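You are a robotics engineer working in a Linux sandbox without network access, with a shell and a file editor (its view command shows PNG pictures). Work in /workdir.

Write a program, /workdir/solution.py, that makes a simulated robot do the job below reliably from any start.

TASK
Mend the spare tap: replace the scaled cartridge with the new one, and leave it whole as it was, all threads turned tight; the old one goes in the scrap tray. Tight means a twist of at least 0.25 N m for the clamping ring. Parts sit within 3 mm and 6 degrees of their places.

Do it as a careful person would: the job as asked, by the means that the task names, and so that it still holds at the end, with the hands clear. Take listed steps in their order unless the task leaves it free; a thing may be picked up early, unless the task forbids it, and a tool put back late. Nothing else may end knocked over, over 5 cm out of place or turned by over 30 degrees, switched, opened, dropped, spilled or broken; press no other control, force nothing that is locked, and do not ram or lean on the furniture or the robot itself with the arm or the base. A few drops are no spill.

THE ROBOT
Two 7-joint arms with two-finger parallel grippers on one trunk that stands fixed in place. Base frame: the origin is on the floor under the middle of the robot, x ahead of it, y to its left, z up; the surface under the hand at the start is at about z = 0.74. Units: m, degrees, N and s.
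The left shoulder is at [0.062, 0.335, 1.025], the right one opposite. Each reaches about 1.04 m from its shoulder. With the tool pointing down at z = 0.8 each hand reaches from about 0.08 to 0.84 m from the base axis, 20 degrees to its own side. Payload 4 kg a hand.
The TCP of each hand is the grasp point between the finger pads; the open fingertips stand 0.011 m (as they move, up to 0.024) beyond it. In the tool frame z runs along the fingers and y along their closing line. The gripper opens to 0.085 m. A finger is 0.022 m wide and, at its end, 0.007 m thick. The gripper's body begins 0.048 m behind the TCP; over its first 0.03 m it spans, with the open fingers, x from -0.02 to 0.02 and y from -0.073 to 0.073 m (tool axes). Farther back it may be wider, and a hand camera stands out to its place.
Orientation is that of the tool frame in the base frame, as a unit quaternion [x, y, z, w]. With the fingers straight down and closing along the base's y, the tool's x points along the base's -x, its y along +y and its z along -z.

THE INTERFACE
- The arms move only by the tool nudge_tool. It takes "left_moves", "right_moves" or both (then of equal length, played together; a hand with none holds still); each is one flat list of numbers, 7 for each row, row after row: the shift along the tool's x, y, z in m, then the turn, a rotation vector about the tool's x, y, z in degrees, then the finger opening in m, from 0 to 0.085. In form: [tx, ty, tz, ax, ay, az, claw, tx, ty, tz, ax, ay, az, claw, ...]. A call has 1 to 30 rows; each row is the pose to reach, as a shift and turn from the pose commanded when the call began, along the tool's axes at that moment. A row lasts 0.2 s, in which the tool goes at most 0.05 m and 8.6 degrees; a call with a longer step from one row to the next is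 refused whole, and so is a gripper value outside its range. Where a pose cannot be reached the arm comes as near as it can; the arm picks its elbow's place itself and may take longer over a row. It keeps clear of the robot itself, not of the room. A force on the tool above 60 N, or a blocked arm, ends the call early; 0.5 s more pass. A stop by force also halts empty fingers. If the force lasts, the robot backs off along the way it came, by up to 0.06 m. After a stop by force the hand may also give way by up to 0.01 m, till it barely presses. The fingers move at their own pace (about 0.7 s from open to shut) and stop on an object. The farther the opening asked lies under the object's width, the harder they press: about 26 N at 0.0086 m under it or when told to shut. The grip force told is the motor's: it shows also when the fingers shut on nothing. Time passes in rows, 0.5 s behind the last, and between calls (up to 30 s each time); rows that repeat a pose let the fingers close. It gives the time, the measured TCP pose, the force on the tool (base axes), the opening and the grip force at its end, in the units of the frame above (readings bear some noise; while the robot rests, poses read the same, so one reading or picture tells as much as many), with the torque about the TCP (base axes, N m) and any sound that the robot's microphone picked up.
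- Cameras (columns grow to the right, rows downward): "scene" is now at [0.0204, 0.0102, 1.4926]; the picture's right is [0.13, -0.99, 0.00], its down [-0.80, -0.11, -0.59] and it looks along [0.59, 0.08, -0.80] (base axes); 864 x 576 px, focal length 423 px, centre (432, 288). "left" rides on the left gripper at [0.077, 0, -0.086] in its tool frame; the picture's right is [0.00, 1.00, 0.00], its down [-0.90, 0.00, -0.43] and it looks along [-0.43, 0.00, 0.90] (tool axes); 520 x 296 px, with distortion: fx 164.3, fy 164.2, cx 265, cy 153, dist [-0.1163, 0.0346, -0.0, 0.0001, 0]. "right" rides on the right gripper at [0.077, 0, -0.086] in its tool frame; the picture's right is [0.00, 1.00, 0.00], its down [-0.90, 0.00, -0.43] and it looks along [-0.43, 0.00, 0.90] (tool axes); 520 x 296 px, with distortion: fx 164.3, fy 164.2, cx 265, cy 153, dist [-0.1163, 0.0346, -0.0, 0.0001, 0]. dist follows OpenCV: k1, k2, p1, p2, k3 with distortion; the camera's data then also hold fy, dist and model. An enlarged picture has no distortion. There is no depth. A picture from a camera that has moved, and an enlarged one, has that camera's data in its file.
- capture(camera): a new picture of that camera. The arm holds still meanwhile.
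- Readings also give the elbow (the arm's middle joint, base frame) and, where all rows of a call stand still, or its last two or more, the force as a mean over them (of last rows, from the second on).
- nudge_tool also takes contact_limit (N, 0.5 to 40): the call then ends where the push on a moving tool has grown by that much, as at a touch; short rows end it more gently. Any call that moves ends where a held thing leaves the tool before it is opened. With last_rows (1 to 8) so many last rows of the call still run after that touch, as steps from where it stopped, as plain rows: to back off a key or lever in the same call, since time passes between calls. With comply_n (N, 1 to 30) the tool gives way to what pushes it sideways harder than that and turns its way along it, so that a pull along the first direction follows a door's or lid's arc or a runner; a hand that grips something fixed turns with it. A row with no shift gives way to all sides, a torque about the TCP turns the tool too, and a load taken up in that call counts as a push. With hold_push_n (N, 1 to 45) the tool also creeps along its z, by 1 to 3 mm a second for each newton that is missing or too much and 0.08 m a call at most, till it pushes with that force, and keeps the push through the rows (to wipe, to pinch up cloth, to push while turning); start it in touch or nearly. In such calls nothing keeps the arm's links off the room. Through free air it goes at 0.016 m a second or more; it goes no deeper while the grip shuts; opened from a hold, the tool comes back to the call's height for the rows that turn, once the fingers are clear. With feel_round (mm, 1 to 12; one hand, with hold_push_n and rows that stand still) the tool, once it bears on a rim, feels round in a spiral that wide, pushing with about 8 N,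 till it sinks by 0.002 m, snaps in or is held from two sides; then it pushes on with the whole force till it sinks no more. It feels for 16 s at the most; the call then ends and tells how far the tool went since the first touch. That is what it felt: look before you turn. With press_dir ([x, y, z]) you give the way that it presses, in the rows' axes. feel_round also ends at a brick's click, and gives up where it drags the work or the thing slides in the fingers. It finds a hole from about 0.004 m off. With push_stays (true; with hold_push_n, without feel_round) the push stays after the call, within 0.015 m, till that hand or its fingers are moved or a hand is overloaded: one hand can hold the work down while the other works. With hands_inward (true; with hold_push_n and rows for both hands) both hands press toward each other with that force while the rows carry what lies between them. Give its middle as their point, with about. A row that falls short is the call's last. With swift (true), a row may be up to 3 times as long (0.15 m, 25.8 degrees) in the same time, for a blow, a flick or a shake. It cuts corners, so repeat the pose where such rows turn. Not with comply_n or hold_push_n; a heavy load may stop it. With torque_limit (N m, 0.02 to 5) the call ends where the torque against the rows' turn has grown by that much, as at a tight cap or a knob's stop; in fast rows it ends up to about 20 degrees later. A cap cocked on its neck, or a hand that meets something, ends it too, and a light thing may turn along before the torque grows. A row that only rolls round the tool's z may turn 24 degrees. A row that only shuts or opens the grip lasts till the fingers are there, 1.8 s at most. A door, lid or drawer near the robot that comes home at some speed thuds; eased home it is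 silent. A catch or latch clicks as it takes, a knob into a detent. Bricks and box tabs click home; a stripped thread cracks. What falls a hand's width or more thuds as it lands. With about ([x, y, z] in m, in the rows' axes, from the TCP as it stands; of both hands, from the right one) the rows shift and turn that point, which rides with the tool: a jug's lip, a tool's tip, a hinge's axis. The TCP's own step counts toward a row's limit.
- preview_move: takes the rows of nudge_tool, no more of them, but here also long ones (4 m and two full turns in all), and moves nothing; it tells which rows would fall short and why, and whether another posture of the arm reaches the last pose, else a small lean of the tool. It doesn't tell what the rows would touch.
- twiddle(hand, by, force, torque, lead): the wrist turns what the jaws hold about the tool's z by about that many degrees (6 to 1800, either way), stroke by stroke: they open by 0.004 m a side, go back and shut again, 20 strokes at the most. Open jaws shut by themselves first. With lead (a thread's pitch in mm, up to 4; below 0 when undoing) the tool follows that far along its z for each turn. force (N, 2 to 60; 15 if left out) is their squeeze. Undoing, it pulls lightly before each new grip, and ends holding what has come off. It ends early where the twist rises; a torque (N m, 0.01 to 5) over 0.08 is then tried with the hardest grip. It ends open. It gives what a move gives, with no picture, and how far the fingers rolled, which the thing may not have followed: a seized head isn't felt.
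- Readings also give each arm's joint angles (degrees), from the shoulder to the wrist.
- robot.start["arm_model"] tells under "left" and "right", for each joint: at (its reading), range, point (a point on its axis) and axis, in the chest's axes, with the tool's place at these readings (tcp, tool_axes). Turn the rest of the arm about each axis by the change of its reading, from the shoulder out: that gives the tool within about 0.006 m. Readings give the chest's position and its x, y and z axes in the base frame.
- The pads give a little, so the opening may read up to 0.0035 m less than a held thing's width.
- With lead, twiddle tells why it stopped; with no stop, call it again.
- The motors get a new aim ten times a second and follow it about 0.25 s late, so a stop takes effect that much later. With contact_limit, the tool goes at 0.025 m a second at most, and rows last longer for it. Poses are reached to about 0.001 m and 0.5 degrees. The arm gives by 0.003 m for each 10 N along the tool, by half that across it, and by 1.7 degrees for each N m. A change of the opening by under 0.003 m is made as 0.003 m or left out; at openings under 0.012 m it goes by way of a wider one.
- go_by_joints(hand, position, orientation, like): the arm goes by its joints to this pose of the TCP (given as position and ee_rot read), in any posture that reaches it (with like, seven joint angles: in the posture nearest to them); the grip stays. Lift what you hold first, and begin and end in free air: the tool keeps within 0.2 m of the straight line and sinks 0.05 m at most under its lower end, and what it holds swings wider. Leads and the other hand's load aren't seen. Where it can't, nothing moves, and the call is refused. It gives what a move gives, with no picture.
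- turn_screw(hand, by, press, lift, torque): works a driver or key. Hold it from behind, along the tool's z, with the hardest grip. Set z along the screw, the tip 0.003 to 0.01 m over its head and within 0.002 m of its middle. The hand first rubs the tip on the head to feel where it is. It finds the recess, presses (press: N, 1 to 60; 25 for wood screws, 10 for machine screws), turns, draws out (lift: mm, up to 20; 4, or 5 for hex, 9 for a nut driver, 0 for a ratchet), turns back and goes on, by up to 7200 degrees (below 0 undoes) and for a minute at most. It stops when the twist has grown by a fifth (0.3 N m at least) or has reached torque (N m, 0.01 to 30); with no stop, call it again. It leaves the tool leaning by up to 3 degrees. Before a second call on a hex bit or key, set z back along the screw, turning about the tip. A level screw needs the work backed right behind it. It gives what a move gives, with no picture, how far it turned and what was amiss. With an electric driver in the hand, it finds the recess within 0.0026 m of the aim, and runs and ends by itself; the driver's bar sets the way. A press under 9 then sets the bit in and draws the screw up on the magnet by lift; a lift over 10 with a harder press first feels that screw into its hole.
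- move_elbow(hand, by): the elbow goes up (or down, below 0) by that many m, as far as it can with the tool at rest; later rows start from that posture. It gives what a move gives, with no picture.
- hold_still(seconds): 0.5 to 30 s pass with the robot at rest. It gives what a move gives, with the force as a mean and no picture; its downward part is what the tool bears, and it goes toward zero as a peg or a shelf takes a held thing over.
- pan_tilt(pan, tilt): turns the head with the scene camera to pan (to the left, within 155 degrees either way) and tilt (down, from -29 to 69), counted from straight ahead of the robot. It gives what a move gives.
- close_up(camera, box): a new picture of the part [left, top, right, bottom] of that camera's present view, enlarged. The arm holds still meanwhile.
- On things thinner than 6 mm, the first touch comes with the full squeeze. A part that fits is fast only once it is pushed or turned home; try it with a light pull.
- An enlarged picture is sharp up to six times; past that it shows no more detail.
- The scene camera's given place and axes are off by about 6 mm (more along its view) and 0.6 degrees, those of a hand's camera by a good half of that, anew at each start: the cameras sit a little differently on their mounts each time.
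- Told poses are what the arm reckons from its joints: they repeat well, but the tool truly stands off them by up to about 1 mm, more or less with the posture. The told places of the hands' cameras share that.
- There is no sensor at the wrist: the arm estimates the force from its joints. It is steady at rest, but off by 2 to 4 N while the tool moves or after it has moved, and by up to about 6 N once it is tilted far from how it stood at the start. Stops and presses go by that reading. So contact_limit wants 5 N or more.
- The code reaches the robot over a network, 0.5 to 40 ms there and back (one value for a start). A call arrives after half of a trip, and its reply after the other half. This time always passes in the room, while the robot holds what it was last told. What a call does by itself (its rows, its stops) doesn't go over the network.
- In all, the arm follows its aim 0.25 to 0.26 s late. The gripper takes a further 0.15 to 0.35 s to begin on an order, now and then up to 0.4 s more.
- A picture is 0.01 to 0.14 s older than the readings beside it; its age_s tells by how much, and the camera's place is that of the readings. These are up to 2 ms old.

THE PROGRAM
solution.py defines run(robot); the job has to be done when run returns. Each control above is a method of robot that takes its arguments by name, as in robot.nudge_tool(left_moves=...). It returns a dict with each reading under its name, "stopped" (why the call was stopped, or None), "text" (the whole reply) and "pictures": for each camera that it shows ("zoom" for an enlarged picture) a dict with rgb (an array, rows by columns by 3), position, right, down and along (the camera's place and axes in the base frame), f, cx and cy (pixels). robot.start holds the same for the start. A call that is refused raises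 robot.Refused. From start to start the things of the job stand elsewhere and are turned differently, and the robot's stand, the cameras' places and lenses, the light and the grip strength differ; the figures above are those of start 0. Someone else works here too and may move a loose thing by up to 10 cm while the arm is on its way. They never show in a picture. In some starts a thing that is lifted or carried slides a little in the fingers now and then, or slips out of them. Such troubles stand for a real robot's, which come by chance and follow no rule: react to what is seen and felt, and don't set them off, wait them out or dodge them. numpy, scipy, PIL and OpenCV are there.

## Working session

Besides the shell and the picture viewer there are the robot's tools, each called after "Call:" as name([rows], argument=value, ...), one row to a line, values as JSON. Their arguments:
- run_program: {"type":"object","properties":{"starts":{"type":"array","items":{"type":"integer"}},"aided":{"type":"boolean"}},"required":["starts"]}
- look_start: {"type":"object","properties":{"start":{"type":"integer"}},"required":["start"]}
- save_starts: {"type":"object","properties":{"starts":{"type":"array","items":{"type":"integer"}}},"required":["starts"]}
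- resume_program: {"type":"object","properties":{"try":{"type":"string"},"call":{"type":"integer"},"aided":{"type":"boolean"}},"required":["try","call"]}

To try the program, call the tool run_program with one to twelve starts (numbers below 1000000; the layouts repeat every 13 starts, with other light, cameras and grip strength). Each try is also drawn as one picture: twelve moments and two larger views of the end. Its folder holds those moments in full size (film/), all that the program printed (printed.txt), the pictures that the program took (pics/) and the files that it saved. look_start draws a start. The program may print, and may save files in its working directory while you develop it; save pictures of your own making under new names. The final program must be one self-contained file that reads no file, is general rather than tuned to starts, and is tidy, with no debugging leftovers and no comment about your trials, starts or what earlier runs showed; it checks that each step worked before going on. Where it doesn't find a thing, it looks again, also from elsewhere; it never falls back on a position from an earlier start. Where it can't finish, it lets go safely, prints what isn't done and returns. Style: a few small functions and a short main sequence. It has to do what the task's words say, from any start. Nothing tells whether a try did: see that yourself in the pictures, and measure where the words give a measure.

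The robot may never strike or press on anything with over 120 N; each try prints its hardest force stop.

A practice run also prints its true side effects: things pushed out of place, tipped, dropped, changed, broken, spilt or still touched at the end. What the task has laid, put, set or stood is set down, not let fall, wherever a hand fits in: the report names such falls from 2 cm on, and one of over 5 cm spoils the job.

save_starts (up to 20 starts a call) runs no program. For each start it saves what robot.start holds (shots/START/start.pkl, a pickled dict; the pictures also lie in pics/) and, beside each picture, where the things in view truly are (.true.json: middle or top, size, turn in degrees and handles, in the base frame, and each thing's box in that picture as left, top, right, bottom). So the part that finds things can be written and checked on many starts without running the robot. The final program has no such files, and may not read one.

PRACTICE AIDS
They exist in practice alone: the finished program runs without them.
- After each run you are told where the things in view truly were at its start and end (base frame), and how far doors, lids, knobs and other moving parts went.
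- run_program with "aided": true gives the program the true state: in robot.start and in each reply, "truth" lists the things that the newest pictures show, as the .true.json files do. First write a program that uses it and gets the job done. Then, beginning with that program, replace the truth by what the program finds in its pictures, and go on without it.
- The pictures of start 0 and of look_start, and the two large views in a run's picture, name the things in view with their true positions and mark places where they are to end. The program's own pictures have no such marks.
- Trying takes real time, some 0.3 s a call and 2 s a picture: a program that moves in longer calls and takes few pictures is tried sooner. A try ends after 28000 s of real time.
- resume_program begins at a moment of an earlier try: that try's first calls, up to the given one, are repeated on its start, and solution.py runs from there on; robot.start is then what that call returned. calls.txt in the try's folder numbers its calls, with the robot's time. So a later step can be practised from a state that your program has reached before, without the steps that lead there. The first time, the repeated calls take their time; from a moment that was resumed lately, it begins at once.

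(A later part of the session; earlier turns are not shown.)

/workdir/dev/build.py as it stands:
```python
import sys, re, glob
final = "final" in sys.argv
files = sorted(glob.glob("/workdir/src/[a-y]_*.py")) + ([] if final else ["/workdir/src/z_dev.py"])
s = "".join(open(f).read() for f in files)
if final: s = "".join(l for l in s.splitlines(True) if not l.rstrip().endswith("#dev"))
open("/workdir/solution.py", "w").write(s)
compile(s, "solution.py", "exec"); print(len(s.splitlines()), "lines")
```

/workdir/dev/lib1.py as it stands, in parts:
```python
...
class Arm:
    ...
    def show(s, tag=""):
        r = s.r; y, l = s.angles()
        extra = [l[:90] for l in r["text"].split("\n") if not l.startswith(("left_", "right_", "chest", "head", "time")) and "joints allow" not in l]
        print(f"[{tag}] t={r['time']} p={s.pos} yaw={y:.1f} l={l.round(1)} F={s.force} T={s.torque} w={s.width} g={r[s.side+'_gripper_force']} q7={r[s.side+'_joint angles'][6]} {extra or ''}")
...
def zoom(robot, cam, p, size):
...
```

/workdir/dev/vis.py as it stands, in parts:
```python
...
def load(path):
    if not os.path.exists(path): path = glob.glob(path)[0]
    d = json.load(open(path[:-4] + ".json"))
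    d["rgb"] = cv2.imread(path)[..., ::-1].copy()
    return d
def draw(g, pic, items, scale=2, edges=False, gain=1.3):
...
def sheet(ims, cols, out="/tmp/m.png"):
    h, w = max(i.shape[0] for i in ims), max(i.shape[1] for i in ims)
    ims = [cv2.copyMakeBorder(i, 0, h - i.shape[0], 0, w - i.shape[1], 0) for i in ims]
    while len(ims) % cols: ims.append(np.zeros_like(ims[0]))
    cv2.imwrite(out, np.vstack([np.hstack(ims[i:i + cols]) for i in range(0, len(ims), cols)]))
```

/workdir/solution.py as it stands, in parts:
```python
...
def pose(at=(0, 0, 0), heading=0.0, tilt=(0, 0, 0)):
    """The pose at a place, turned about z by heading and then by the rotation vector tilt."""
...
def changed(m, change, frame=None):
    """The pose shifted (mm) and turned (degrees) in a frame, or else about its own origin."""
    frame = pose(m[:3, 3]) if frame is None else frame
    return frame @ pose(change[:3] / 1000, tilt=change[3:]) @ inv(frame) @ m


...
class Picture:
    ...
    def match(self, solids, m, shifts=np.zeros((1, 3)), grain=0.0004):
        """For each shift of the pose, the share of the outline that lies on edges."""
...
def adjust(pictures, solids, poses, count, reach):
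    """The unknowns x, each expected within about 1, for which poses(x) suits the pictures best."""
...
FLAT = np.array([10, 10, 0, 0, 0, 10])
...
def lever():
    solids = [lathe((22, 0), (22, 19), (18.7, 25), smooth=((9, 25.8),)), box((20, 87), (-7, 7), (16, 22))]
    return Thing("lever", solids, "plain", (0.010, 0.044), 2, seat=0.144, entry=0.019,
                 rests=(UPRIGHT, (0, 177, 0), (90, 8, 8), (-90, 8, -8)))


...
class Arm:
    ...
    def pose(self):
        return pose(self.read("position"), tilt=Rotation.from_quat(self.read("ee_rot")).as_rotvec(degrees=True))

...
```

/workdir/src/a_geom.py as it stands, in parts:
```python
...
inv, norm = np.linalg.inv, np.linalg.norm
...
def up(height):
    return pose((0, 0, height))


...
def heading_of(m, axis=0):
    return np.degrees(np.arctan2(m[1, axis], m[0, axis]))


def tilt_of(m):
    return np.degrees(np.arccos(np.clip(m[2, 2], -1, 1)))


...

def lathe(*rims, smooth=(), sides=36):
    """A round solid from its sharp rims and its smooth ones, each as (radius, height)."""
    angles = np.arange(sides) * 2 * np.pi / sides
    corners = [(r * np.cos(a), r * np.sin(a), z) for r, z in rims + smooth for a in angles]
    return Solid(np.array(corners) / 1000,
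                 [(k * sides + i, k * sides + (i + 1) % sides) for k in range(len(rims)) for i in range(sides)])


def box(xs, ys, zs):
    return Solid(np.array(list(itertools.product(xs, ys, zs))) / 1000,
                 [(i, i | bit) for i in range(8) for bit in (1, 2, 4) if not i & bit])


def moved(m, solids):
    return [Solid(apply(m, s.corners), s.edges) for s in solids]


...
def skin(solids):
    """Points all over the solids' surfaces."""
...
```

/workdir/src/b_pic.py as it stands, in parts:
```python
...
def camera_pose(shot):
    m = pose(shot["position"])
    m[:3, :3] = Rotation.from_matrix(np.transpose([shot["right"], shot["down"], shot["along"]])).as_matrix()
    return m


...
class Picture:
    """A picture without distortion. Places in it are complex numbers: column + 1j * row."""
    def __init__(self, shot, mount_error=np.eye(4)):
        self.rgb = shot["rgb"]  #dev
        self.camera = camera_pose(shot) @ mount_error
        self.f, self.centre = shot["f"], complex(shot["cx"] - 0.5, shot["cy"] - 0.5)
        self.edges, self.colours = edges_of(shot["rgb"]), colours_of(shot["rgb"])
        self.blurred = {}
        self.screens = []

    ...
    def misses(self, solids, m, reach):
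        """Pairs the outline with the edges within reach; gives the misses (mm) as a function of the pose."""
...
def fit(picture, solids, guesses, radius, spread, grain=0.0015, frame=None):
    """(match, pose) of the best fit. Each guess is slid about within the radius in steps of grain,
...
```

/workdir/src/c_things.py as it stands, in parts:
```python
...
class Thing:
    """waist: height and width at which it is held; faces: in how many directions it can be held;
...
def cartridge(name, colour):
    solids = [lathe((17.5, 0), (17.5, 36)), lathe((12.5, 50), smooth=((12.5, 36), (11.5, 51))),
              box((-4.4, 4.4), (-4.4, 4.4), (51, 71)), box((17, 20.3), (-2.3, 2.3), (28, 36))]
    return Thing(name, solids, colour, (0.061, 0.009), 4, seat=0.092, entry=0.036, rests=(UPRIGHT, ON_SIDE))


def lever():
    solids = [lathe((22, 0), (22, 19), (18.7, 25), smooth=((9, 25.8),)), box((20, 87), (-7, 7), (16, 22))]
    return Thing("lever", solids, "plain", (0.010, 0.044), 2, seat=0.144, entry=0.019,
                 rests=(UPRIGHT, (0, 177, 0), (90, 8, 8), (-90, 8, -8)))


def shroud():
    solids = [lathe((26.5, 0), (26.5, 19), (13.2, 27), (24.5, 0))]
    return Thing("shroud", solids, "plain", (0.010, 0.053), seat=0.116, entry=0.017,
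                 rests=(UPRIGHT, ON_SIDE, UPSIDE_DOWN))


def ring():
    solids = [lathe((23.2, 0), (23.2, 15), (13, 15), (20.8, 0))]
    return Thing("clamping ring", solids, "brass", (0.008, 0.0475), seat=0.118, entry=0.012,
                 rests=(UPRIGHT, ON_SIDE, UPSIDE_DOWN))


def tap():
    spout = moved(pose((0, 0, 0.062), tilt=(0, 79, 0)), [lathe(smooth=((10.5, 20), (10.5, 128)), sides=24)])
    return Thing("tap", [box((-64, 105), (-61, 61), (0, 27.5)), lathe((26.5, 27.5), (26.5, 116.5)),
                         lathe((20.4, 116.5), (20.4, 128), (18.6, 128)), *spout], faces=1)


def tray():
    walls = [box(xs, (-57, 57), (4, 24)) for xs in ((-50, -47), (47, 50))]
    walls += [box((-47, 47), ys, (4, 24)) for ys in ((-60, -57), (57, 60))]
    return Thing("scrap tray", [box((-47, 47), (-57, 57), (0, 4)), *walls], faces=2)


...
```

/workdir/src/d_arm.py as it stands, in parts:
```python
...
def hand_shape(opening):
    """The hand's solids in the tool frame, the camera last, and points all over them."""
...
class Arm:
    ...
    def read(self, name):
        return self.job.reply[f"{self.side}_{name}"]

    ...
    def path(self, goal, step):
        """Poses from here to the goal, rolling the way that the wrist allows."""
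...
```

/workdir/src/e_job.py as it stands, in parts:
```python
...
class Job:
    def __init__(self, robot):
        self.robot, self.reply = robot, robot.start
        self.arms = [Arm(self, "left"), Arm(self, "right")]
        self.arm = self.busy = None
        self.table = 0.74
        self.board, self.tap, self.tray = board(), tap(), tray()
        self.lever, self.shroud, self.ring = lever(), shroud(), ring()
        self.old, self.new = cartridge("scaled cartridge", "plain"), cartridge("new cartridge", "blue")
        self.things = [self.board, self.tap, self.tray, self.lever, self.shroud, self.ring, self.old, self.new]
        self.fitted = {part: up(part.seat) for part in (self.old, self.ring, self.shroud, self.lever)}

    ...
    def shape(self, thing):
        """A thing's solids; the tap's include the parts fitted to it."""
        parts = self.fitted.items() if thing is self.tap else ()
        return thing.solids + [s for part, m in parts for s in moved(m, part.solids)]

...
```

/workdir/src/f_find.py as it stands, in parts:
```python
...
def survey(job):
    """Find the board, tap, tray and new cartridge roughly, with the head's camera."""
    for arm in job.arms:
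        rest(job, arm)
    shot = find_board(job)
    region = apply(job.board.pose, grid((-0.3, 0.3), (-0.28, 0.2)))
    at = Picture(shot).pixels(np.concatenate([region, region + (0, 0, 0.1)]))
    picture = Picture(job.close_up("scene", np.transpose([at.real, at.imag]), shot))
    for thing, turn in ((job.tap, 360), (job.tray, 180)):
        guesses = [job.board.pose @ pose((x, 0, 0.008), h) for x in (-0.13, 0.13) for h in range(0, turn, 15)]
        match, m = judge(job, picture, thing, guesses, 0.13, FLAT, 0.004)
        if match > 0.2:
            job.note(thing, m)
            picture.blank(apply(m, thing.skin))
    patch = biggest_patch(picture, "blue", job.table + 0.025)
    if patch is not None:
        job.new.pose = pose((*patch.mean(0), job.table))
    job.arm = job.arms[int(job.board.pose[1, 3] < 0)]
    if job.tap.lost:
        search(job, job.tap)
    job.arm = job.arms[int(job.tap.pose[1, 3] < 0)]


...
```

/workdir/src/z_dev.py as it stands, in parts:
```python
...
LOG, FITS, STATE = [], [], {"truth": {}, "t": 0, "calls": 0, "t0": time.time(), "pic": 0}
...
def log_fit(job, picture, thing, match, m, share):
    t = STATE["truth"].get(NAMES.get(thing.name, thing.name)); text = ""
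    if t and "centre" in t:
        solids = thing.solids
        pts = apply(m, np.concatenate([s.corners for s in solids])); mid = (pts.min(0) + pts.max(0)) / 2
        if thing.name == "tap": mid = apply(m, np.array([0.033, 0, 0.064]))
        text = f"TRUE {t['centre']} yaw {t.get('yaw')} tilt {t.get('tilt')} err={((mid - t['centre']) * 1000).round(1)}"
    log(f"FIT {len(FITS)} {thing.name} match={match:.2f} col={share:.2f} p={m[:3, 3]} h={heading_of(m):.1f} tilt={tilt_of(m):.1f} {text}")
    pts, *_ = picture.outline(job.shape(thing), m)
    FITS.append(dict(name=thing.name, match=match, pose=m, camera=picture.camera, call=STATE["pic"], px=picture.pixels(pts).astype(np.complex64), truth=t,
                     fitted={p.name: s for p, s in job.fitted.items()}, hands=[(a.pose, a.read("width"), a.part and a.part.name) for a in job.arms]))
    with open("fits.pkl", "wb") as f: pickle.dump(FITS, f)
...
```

```bash
cd /workdir; cat > dev/show.py <<'E'
"""show.py run fit [fit...] : overlays of logged fits"""
from vis import *
import pickle
run = glob.glob(f"/workdir/runs/{sys.argv[1]}*")[0]
F = pickle.load(open(run + "/fits.pkl", "rb")); ims = []
for k in sys.argv[2:]:
    bare = k.endswith("b"); f = F[int(k.rstrip("b"))]
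    im = cv2.imread(glob.glob(f"{run}/pics/{f['call']:03d}_*.png")[0])
    s = 640 / im.shape[1] if im.shape[1] / im.shape[0] > 640 / 440 else 440 / im.shape[0]
    im = cv2.resize(np.clip(im * 1.25, 0, 255).astype(np.uint8), None, fx=s, fy=s, interpolation=cv2.INTER_CUBIC)
    for z in [] if bare else (f["px"] + 0.5 + 0.5j) * s - 0.5 - 0.5j:
        cv2.circle(im, (int(z.real * 16), int(z.imag * 16)), 12, (0, 255, 0), -1, cv2.LINE_AA, 4)
    cv2.putText(im, f"{k} {f['name']} {f['match']:.2f}", (4, 16), 0, 0.55, (0, 255, 255), 1, cv2.LINE_AA)
    ims.append(im)
sheet(ims, 2 if len(ims) <= 4 else 3)
E
cd dev; python3 show.py 017 23 24 63 65 66 68; python3 -c "
import cv2,glob
for f in sorted(glob.glob('/workdir/runs/017_start0/pics/*zoom*.png'))[:14]: print(f[-20:], cv2.imread(f).shape)"
```

```text
t0/pics/005_zoom.png (576, 864, 3)
t0/pics/008_zoom.png (295, 520, 3)
t0/pics/015_zoom.png (295, 520, 3)
t0/pics/018_zoom.png (295, 520, 3)
t0/pics/022_zoom.png (295, 520, 3)
t0/pics/025_zoom.png (295, 520, 3)
t0/pics/028_zoom.png (295, 520, 3)
t0/pics/030_zoom.png (295, 520, 3)
t0/pics/047_zoom.png (295, 520, 3)
t0/pics/050_zoom.png (295, 520, 3)
t0/pics/057_zoom.png (295, 520, 3)
t0/pics/075_zoom.png (295, 520, 3)
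t0/pics/094_zoom.png (295, 520, 3)
t0/pics/104_zoom.png (295, 520, 3)Traceback (most recent call last):
  File "/workdir/dev/show.py", line 8, in <module>
    im = cv2.imread(glob.glob(f"{run}/pics/{f['call']:03d}_*.png")[0])
                    ~~~~~~~~~~~~~~~~~~~~~~~~~~~~~~~~~~~~~~~~~~~~~~^^^
IndexError: list index out of range
```

View /tmp/m.png

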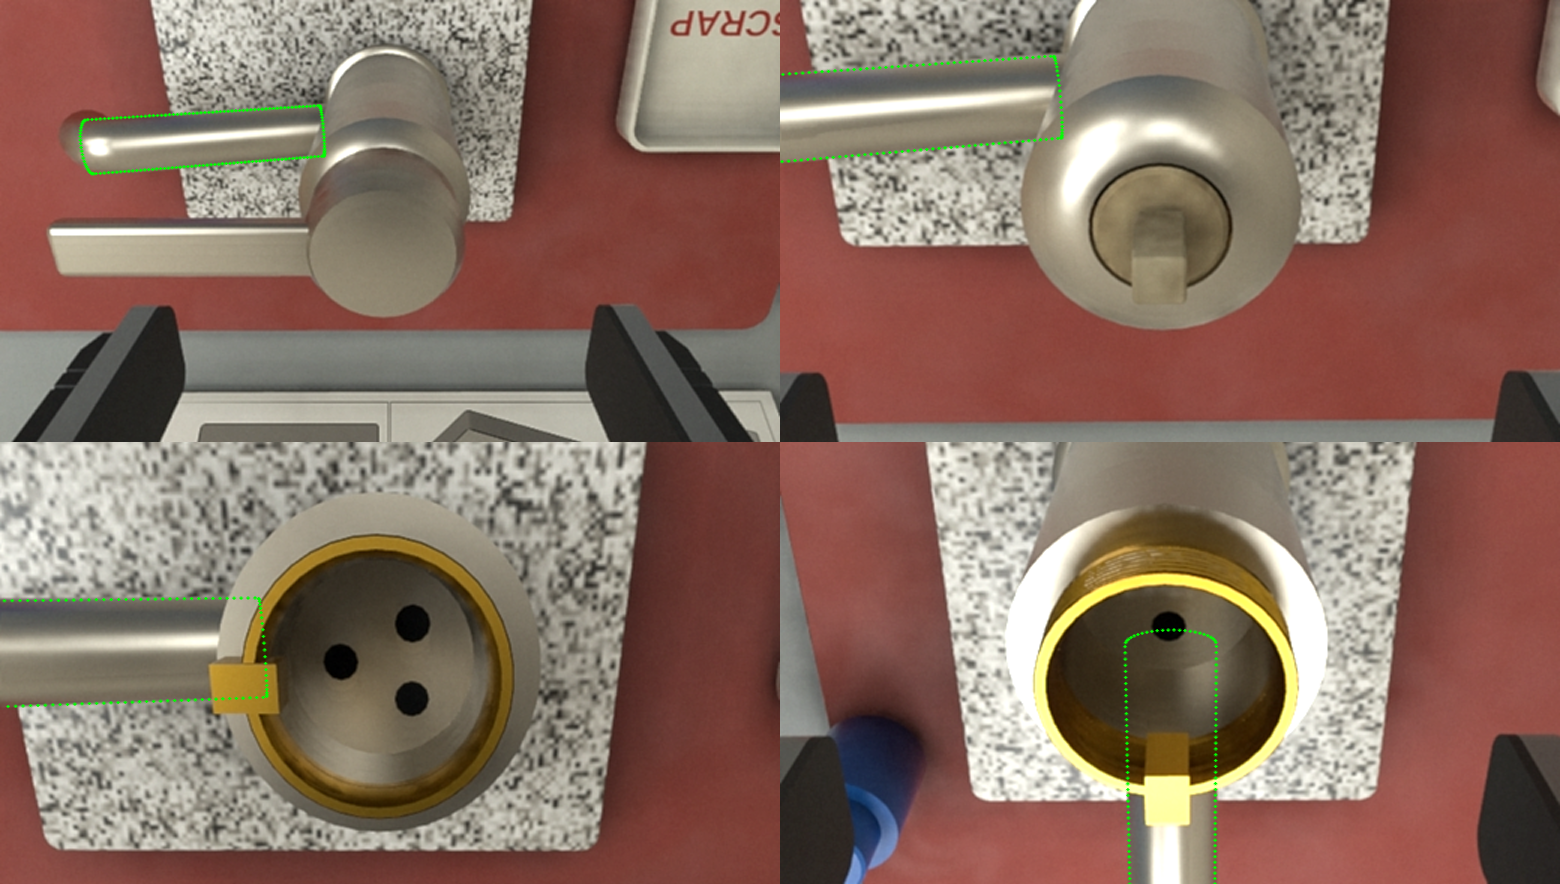

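```bash
cd /workdir; ls runs/017_start0/pics | head -12; python3 - <<'E'
p='dev/show.py'; s=open(p).read()
s=s.replace('''    im = cv2.imread(glob.glob(f"{run}/pics/{f['call']:03d}_*.png")[0])''','''    im = cv2.imread(picfile(run, f["call"] - 1))''')
open(p,'w').write(s)
open('dev/vis.py','a').write('''def picfile(run, call):
    calls = [int(l.split()[0]) for l in open(run + "/calls.txt") if "close_up" in l]
    return sorted(glob.glob(run + "/pics/*zoom.png"), key=lambda f: int(os.path.basename(f).split("_")[0]))[calls.index(call)]
''')
E
cd dev; python3 show.py 017 23 24 63 65 66 68
```

```text
000_left.json
000_left.png
000_right.json
000_right.png
000_scene.json
000_scene.png
004_scene.json
004_scene.png
005_zoom.json
005_zoom.png
008_zoom.json
008_zoom.png
```

View /tmp/m.png

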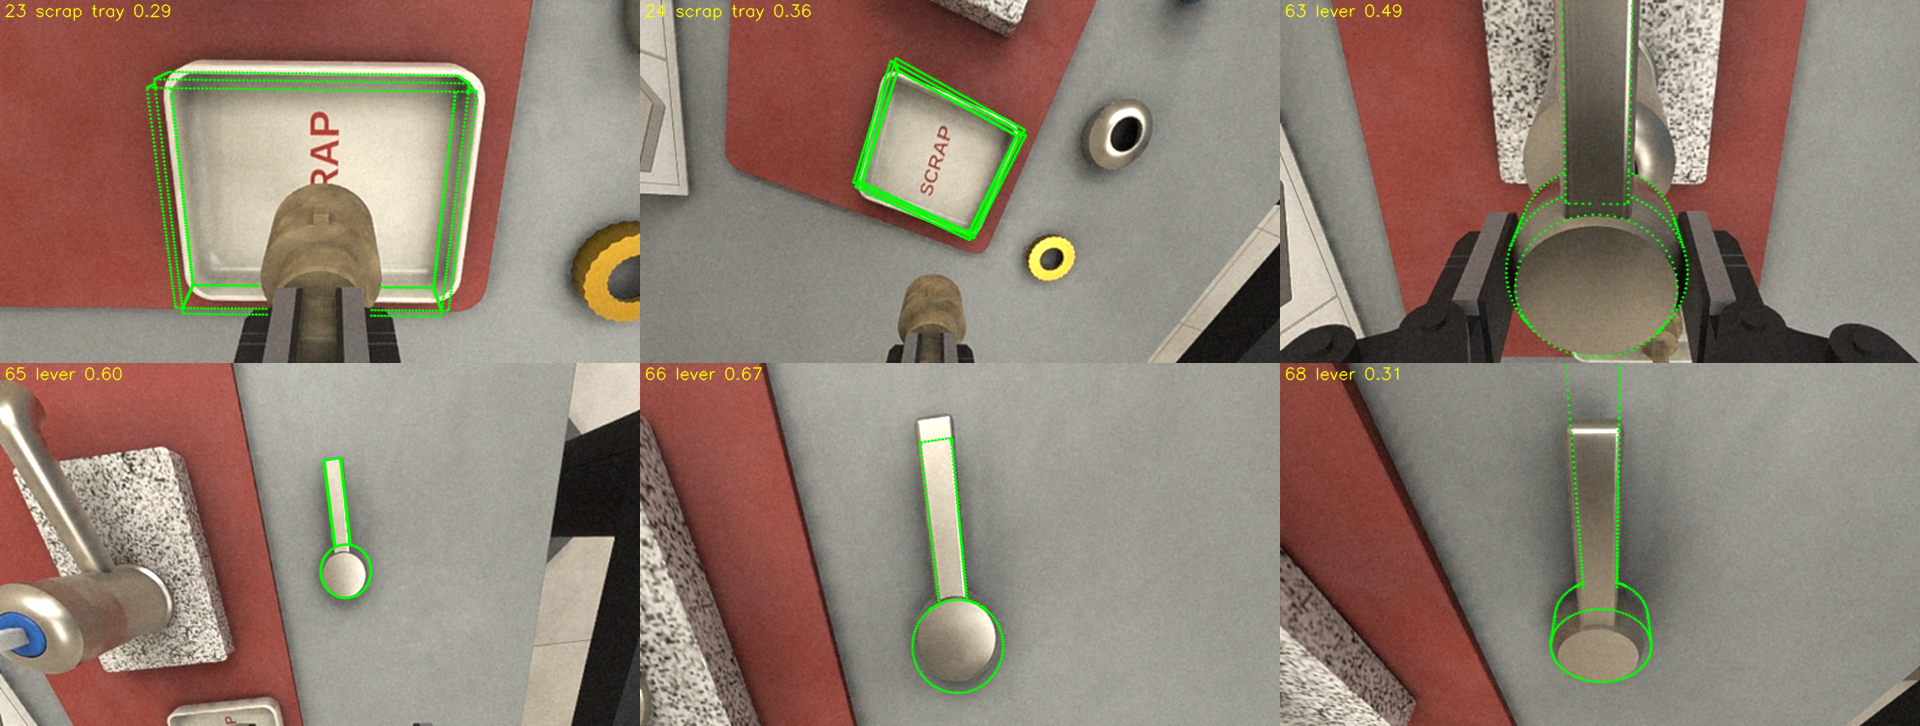

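```bash
cd /workdir/dev; cat >> vis.py <<'E'
def fitpic(g, run, k):
    import pickle
    run = glob.glob(f"/workdir/runs/{run}*")[0]
    f = pickle.load(open(run + "/fits.pkl", "rb"))[k]
    p = g["Picture"](load(picfile(run, f["call"] - 1))); p.camera = f["camera"]
    return p, f
def full():
    os.chdir("/tmp"); g = {}; exec(open("/workdir/solution.py").read(), g); return g
E
cat > t5.py <<'E'
from vis import *
g = full(); globals().update({k: v for k, v in g.items() if not k.startswith("__")})
L = lever(); ims = []
for k in (61, 63, 66, 68):
    p, f = fitpic(g, "017", k)
    m = f["pose"]
    if k == 63: m = pose((0.6422, 0.0622, 0.9247), -90.6)
    if k in (66, 68): m = pose((0.4605, 0.0630, 0.7398), -90.6)
    x = adjust([p], L.solids, lambda y: [changed(m, y * FLAT)], 6, 0.003); m = changed(m, x * FLAT)
    print(k, m[:3, 3], p.match(L.solids, m))
    ims.append(draw(g, p, [(L.solids, m)], 1.8, edges=True))
sheet(ims, 2)
E
python3 t5.py
```

```text
61 [ 0.4607 -0.0548  0.7398] [0.5957]
63 [0.642  0.0619 0.9247] [0.2623]
66 [0.4602 0.0643 0.7398] [0.5452]
68 [0.46   0.0639 0.7398] [0.4939]
```

View /tmp/m.png

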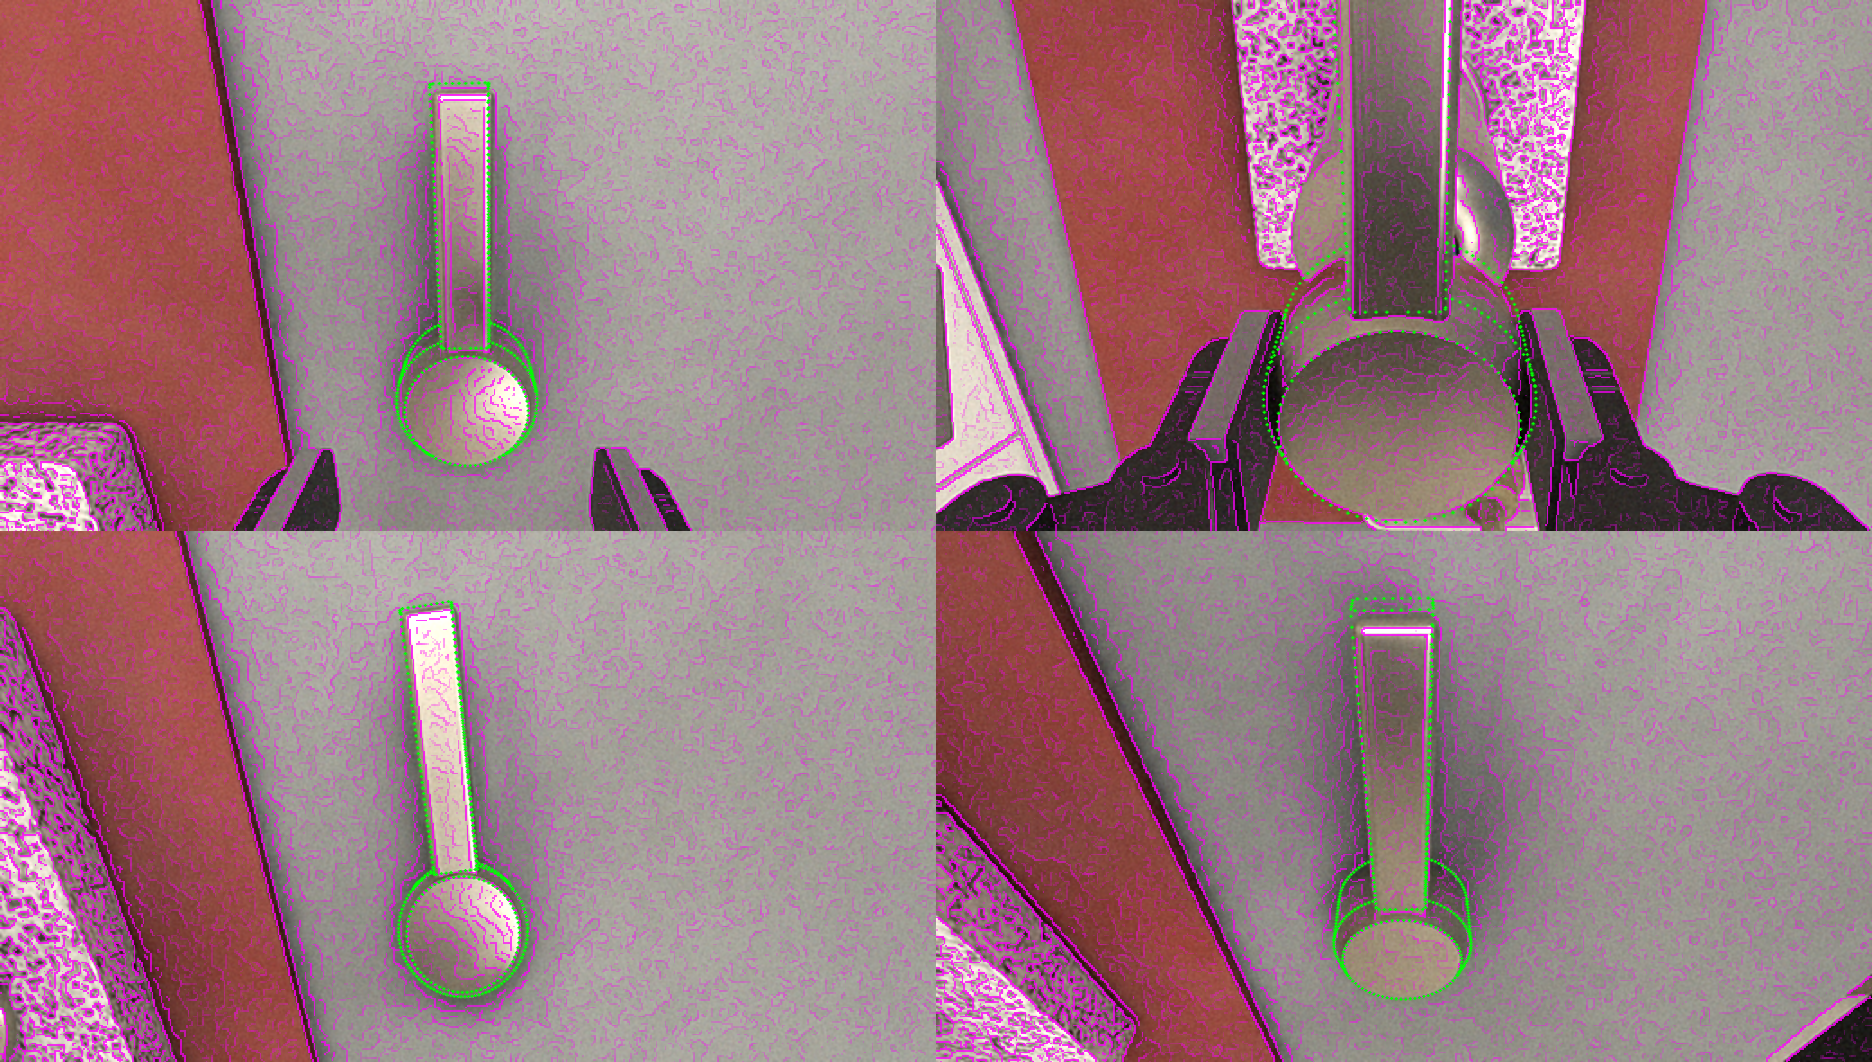

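```bash
cd /workdir; python3 - <<'E'
p='src/a_geom.py'; s=open(p).read()
s=s.replace('''def lathe(*rims, smooth=(), sides=36):
    """A round solid from its sharp rims and its smooth ones, each as (radius, height)."""
    angles = np.arange(sides) * 2 * np.pi / sides
    corners = [(r * np.cos(a), r * np.sin(a), z) for r, z in rims + smooth for a in angles]
''','''def lathe(*rims, smooth=(), sides=36, stretch=(0, 0)):
    """A round solid from its sharp rims and its smooth ones, each as (radius, height).
    Stretched, it is a block with rounded corners."""
    angles = (np.arange(sides) + 0.5) * 2 * np.pi / sides
    circle = np.transpose([np.cos(angles), np.sin(angles)])
    corners = [(*(r * way + stretch * np.sign(way)), z) for r, z in rims + smooth for way in circle]
''')
open(p,'w').write(s)
E
python3 dev/build.py; cd dev; cat > dims.py <<'E'
from vis import *
g = full(); globals().update({k: v for k, v in g.items() if not k.startswith("__")})
def tune(make, d, views, spread, steps=(1.0, 0.5, 0.25), rounds=2, free=None):
    """views: [picture, pose, extra solids]; coordinate descent on the mean match"""
    d = dict(d)
    def score(d, grain):
        s = make(**d); return np.mean([p.match(s + e, m, grain=grain)[0] for p, m, e in views])
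    for step in steps:
        for _ in range(rounds):
            for v in views:
                p, m, e = v; x = adjust([p], make(**d) + e, lambda y: [changed(m, y * spread)], 6, 0.002 * step + 0.0005); v[1] = changed(m, x * spread)
            grain = 0.0006 * step
            best = score(d, grain)
            for k in free or list(d):
                for sign in (1, -1):
                    while (s := score({**d, k: d[k] + sign * step}, grain)) > best + 1e-4:
                        best, d[k] = s, d[k] + sign * step
        print(step, round(best, 3), d, flush=True)
    for p, m, e in views: print(m[:3, 3], round(heading_of(m), 1), round(tilt_of(m), 1), p.match(make(**d) + e, m).round(2))
    return d
E
cat > t6.py <<'E'
from dims import *
def make(a=38, b=48, r=12, z=24, ri=9.5, rb=7):
    return [lathe((r, z), (ri, z), smooth=((rb, 0),), stretch=(a, b), sides=24)]
views = []
for k in (23, 24, 25, 26, 27, 1):
    p, f = fitpic(g, "017", k)
    views.append([p, pose((0.6072, 0.231, 0.7478), -90) if k > 1 else f["pose"], []])
d = tune(make, dict(a=36, b=46, r=12, z=24, ri=9.5, rb=7), views, FLAT, (2, 1, 0.5))
sheet([draw(g, p, [(make(**d), m)], 1.2) for p, m, e in views[:4]], 2)
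E
OMP_NUM_THREADS=1 python3 t6.py
```

```text
1196 lines
2 0.768 {'a': 36, 'b': 46, 'r': 12, 'z': 24, 'ri': 11.5, 'rb': 7}
1 0.708 {'a': 36, 'b': 46, 'r': 12, 'z': 24, 'ri': 11.5, 'rb': 7}
0.5 0.739 {'a': 36, 'b': 46, 'r': 11.5, 'z': 24.5, 'ri': 11.5, 'rb': 6.0}
[0.6082 0.2309 0.7478] -89.7 0.0 [0.71]
[0.6088 0.2293 0.7478] -89.7 0.0 [0.85]
[0.6056 0.2305 0.7478] -89.6 0.0 [0.69]
[0.6083 0.229  0.7478] -89.7 0.0 [0.85]
[0.6083 0.2307 0.7478] -89.6 0.0 [0.7]
[0.6017 0.2335 0.748 ] -89.1 0.0 [0.63]
```

View /tmp/m.png

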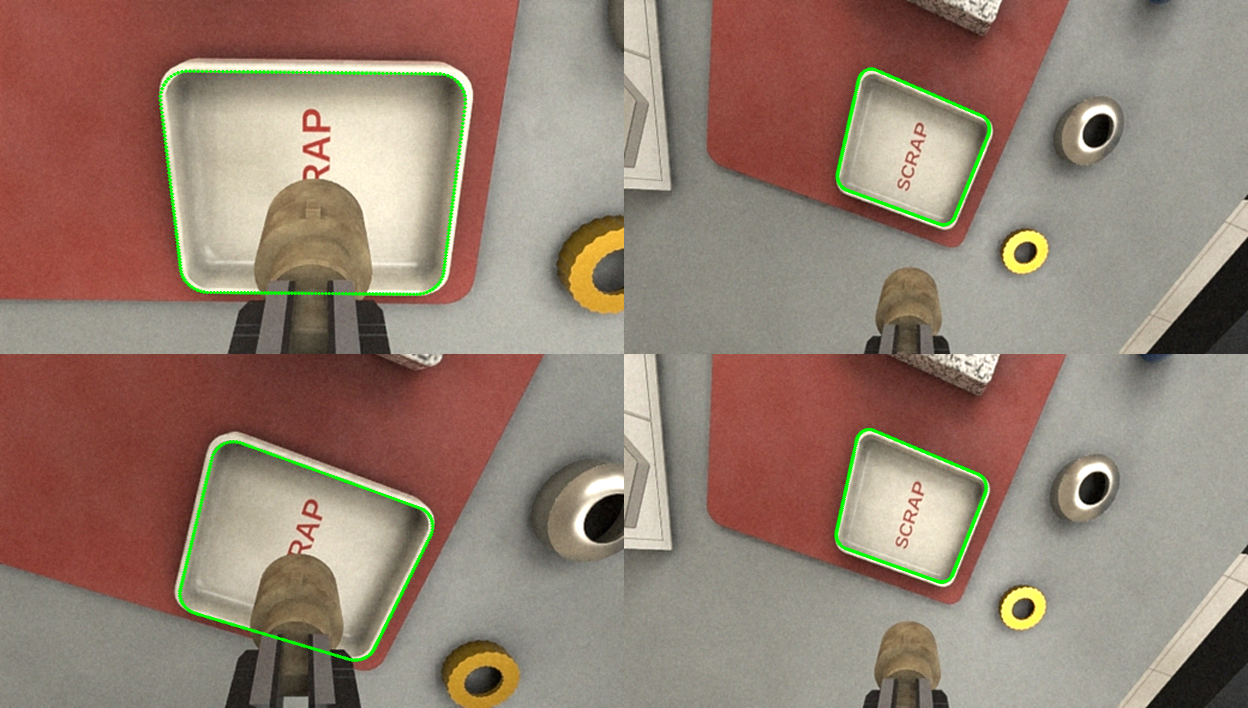

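```bash
cd /workdir/dev; cat > t6.py <<'E'
from dims import *
def make(a=38, b=48, r=12, z=24, ri=9.5, rb=7):
    return [lathe((r, z), (ri, z), (rb, 0), stretch=(a, b), sides=24)]
views = []
for k in (23, 24, 25, 26, 27, 1):
    p, f = fitpic(g, "017", k)
    views.append([p, pose((0.6072, 0.231, 0.7478), -90) if k > 1 else f["pose"], []])
d = tune(make, dict(a=37, b=47, r=13, z=24, ri=10.5, rb=13), views, FLAT, (0.5,), free=["a", "b", "z", "rb"])
ims = [draw(g, p, [(make(**d), m)], 1.2) for p, m, e in views[:2]]
def make(r=22, h=19, rt=18.7, ht=25, end=86, w=7, lo=15, hi=21, pitch=0):
    return [lathe((r, 0), (rt, ht), smooth=((r, h), (9, ht + 0.8))), *moved(pose((0.02, 0, 0.02), tilt=(0, -pitch, 0)), [box((0, end - 20), (-w, w), (lo - 20, hi - 20))])]
views = []
for k in (61, 63, 66, 68, 3, 4, 5, 15):
    p, f = fitpic(g, "017", k)
    m = f["pose"]
    if k == 63: m = pose((0.6422, 0.0622, 0.9247), -90.6)
    if k in (66, 68): m = pose((0.4605, 0.0630, 0.7398), -90.6)
    if k in (3, 4, 5, 15): m = m @ up(0.144)
    views.append([p, m, []])
d = tune(make, dict(r=22, h=19, rt=18.7, ht=25, end=86, w=7, lo=15, hi=21, pitch=0), views, np.array([10, 10, 10, 0, 0, 10]), (1, 0.5, 0.25), free=["h", "rt", "ht", "end", "w", "lo", "hi", "pitch"])
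ims += [draw(g, p, [(make(**d), m)], 1.2) for p, m, e in views[:7]]
sheet(ims, 3)
E
OMP_NUM_THREADS=1 python3 t6.py
```

```text
0.5 0.6 {'a': 37, 'b': 47, 'r': 13, 'z': 24.5, 'ri': 10.5, 'rb': 12.5}
[0.6081 0.231  0.7478] -89.6 0.0 [0.54]
[0.6078 0.232  0.7478] -89.6 0.0 [0.7]
[0.6084 0.2307 0.7478] -89.5 0.0 [0.53]
[0.6075 0.2317 0.7478] -89.7 0.0 [0.7]
[0.6081 0.2309 0.7478] -89.4 0.0 [0.52]
[0.5995 0.234  0.748 ] -90.0 0.0 [0.61]
1 0.538 {'r': 22, 'h': 20, 'rt': 18.7, 'ht': 25, 'end': 86, 'w': 7, 'lo': 16, 'hi': 21, 'pitch': 0}
0.5 0.48 {'r': 22, 'h': 20, 'rt': 18.7, 'ht': 25, 'end': 86, 'w': 7, 'lo': 16.5, 'hi': 21, 'pitch': 0}
0.25 0.487 {'r': 22, 'h': 20, 'rt': 18.95, 'ht': 25, 'end': 86, 'w': 7, 'lo': 16.5, 'hi': 21, 'pitch': 0.25}
[ 0.4607 -0.0536  0.7372] -89.3 0.0 [0.68]
[0.6422 0.0644 0.9213] -90.3 0.0 [0.59]
[0.4602 0.0644 0.7381] -90.0 0.0 [0.59]
[0.4598 0.0634 0.7401] -89.8 0.0 [0.51]
[0.6407 0.0638 0.8931] -91.6 0.4 [0.04]
[0.6446 0.0604 0.8893] -89.5 0.4 [0.17]
[0.6452 0.0606 0.8877] -90.6 0.4 [0.66]
[0.642  0.0618 0.8894] -90.6 0.0 [0.65]
```

View /tmp/m.png

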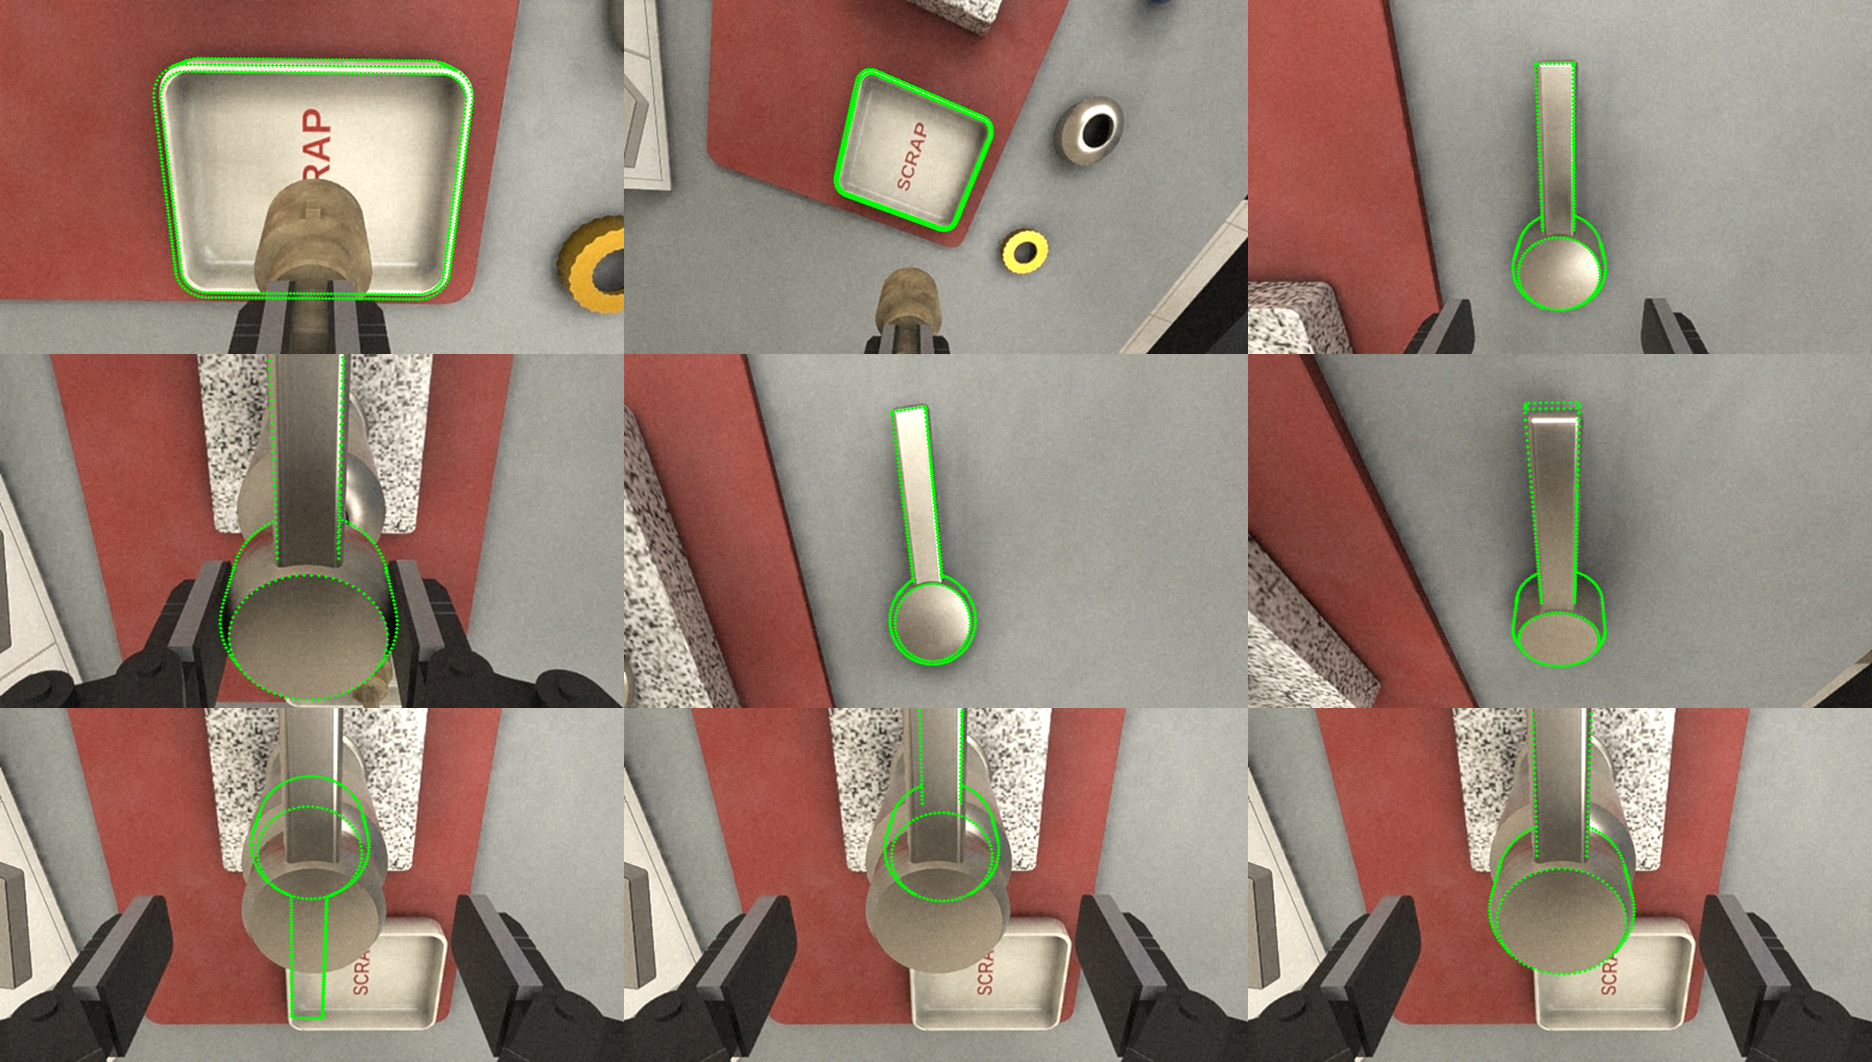

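```bash
cd /workdir; python3 - <<'E'
p='src/c_things.py'; s=open(p).read()
s=s.replace('''    solids = [lathe((22, 0), (22, 19), (18.7, 25), smooth=((9, 25.8),)), box((20, 87), (-7, 7), (16, 22))]''','''    solids = [lathe((22, 0), (18.8, 25), smooth=((22, 20), (9, 25.8))), box((20, 86), (-7, 7), (16, 21))]''')
s=s.replace('''    walls = [box(xs, (-57, 57), (4, 24)) for xs in ((-50, -47), (47, 50))]
    walls += [box((-47, 47), ys, (4, 24)) for ys in ((-60, -57), (57, 60))]
    return Thing("scrap tray", [box((-47, 47), (-57, 57), (0, 4)), *walls], faces=2)
''','''    floor, whole = box((-46, 46), (-56, 56), (1, 4)), lathe((13, 0), (13, 24), (10.5, 24), sides=24, stretch=(37, 47))
    thing = Thing("scrap tray", [floor, whole], faces=2)
    thing.skin = thing.skin[(abs(thing.skin[:, :2]) > (0.045, 0.055)).any(1) | (thing.skin[:, 2] < 0.005)]
    return thing
''')
open(p,'w').write(s)
p='src/b_pic.py'; s=open(p).read()
s=s.replace('''        self.rgb = shot["rgb"]  #dev
''','''        self.rgb, self.call, self.told = shot["rgb"], STATE["pic"], camera_pose(shot)  #dev
''')
open(p,'w').write(s)
p='src/z_dev.py'; s=open(p).read()
s=s.replace('call=STATE["pic"]','call=picture.call, told=picture.told, all=STATE["truth"]')
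open(p,'w').write(s)
E
python3 dev/build.py; cd dev; cat > t7.py <<'E'
from dims import *
import pickle
run = glob.glob("/workdir/runs/017*")[0]; F = pickle.load(open(run + "/fits.pkl", "rb"))
T = dict(tap=tap(), lever=lever(), shroud=shroud(), ring=ring(), old=cartridge("scaled cartridge", "plain"), new=cartridge("new cartridge", "blue"))
N = {t.name: t for t in T.values()}
def shape(f): return N[f["name"]].solids + ([s for n, m in f["fitted"].items() for s in moved(m, N[n].solids)] if f["name"] == "tap" else [])
def pic(f, call=None):
    p = Picture(load(picfile(run, call or f["call"] - 1)))
    h = [h for h in f["hands"]][0]
    if not call: p.screens = moved(h[0], hand_shape(round(h[1], 3))[0][:-2])
    return p
def solve(ks, label):
    ps = [pic(F[k], {3: 12, 4: 15}.get(k)) for k in ks]; shapes = [shape(F[k]) for k in ks]
    m0 = pose((0.6422, 0.0605, 0.7478), -90)
    def error(x): return changed(np.eye(4), x[:6] * (2, 2, 3, .3, .3, .3))
    def poses(x): return [p.camera @ inv(error(x)) @ inv(p.camera) @ changed(m0, x[6:] @ np.diag(FLAT)[FLAT > 0]) for p in ps]
    x = np.zeros(9)
    for within in np.geomspace(0.005, 0.0007, 6):
        ms = [p.misses(s, m, within) for p, s, m in zip(ps, shapes, poses(x))]
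        x = least_squares(lambda y: np.concatenate([f(m) for f, m in zip(ms, poses(y))] + [y]), x, method="lm", max_nfev=30).x
    print(label, (x[:6] * (2, 2, 3, .3, .3, .3)).round(2), changed(m0, x[6:] @ np.diag(FLAT)[FLAT > 0])[:3, 3], np.array([p.match(s, m)[0] for p, s, m in zip(ps, shapes, poses(x))]).round(2))
    return [draw(g, p, [(s, m)], 1.2) for p, s, m in zip(ps, shapes, poses(x))]
ims = solve([3, 4, 5], "calib")
solve([3, 4, 5, 15, 16, 17, 18, 19, 22], "all")
ims += solve([16, 17, 18, 19, 22, 36], "late")
sheet(ims, 3)
E
OMP_NUM_THREADS=1 python3 t7.py
```

```text
1197 lines
calib [ 2.34  1.39 -2.3   0.02 -0.19 -0.16] [0.643  0.0604 0.7478] [0.46 0.52 0.5 ]
all [ 2.24  2.11 -3.05  0.27 -0.23 -0.27] [0.6423 0.0607 0.7478] [0.42 0.3  0.28 0.48 0.51 0.57 0.56 0.57 0.55]
late [ 2.2   2.94 -3.09  0.5  -0.15 -0.13] [0.6419 0.0606 0.7478] [0.52 0.56 0.59 0.59 0.55 0.55]
```

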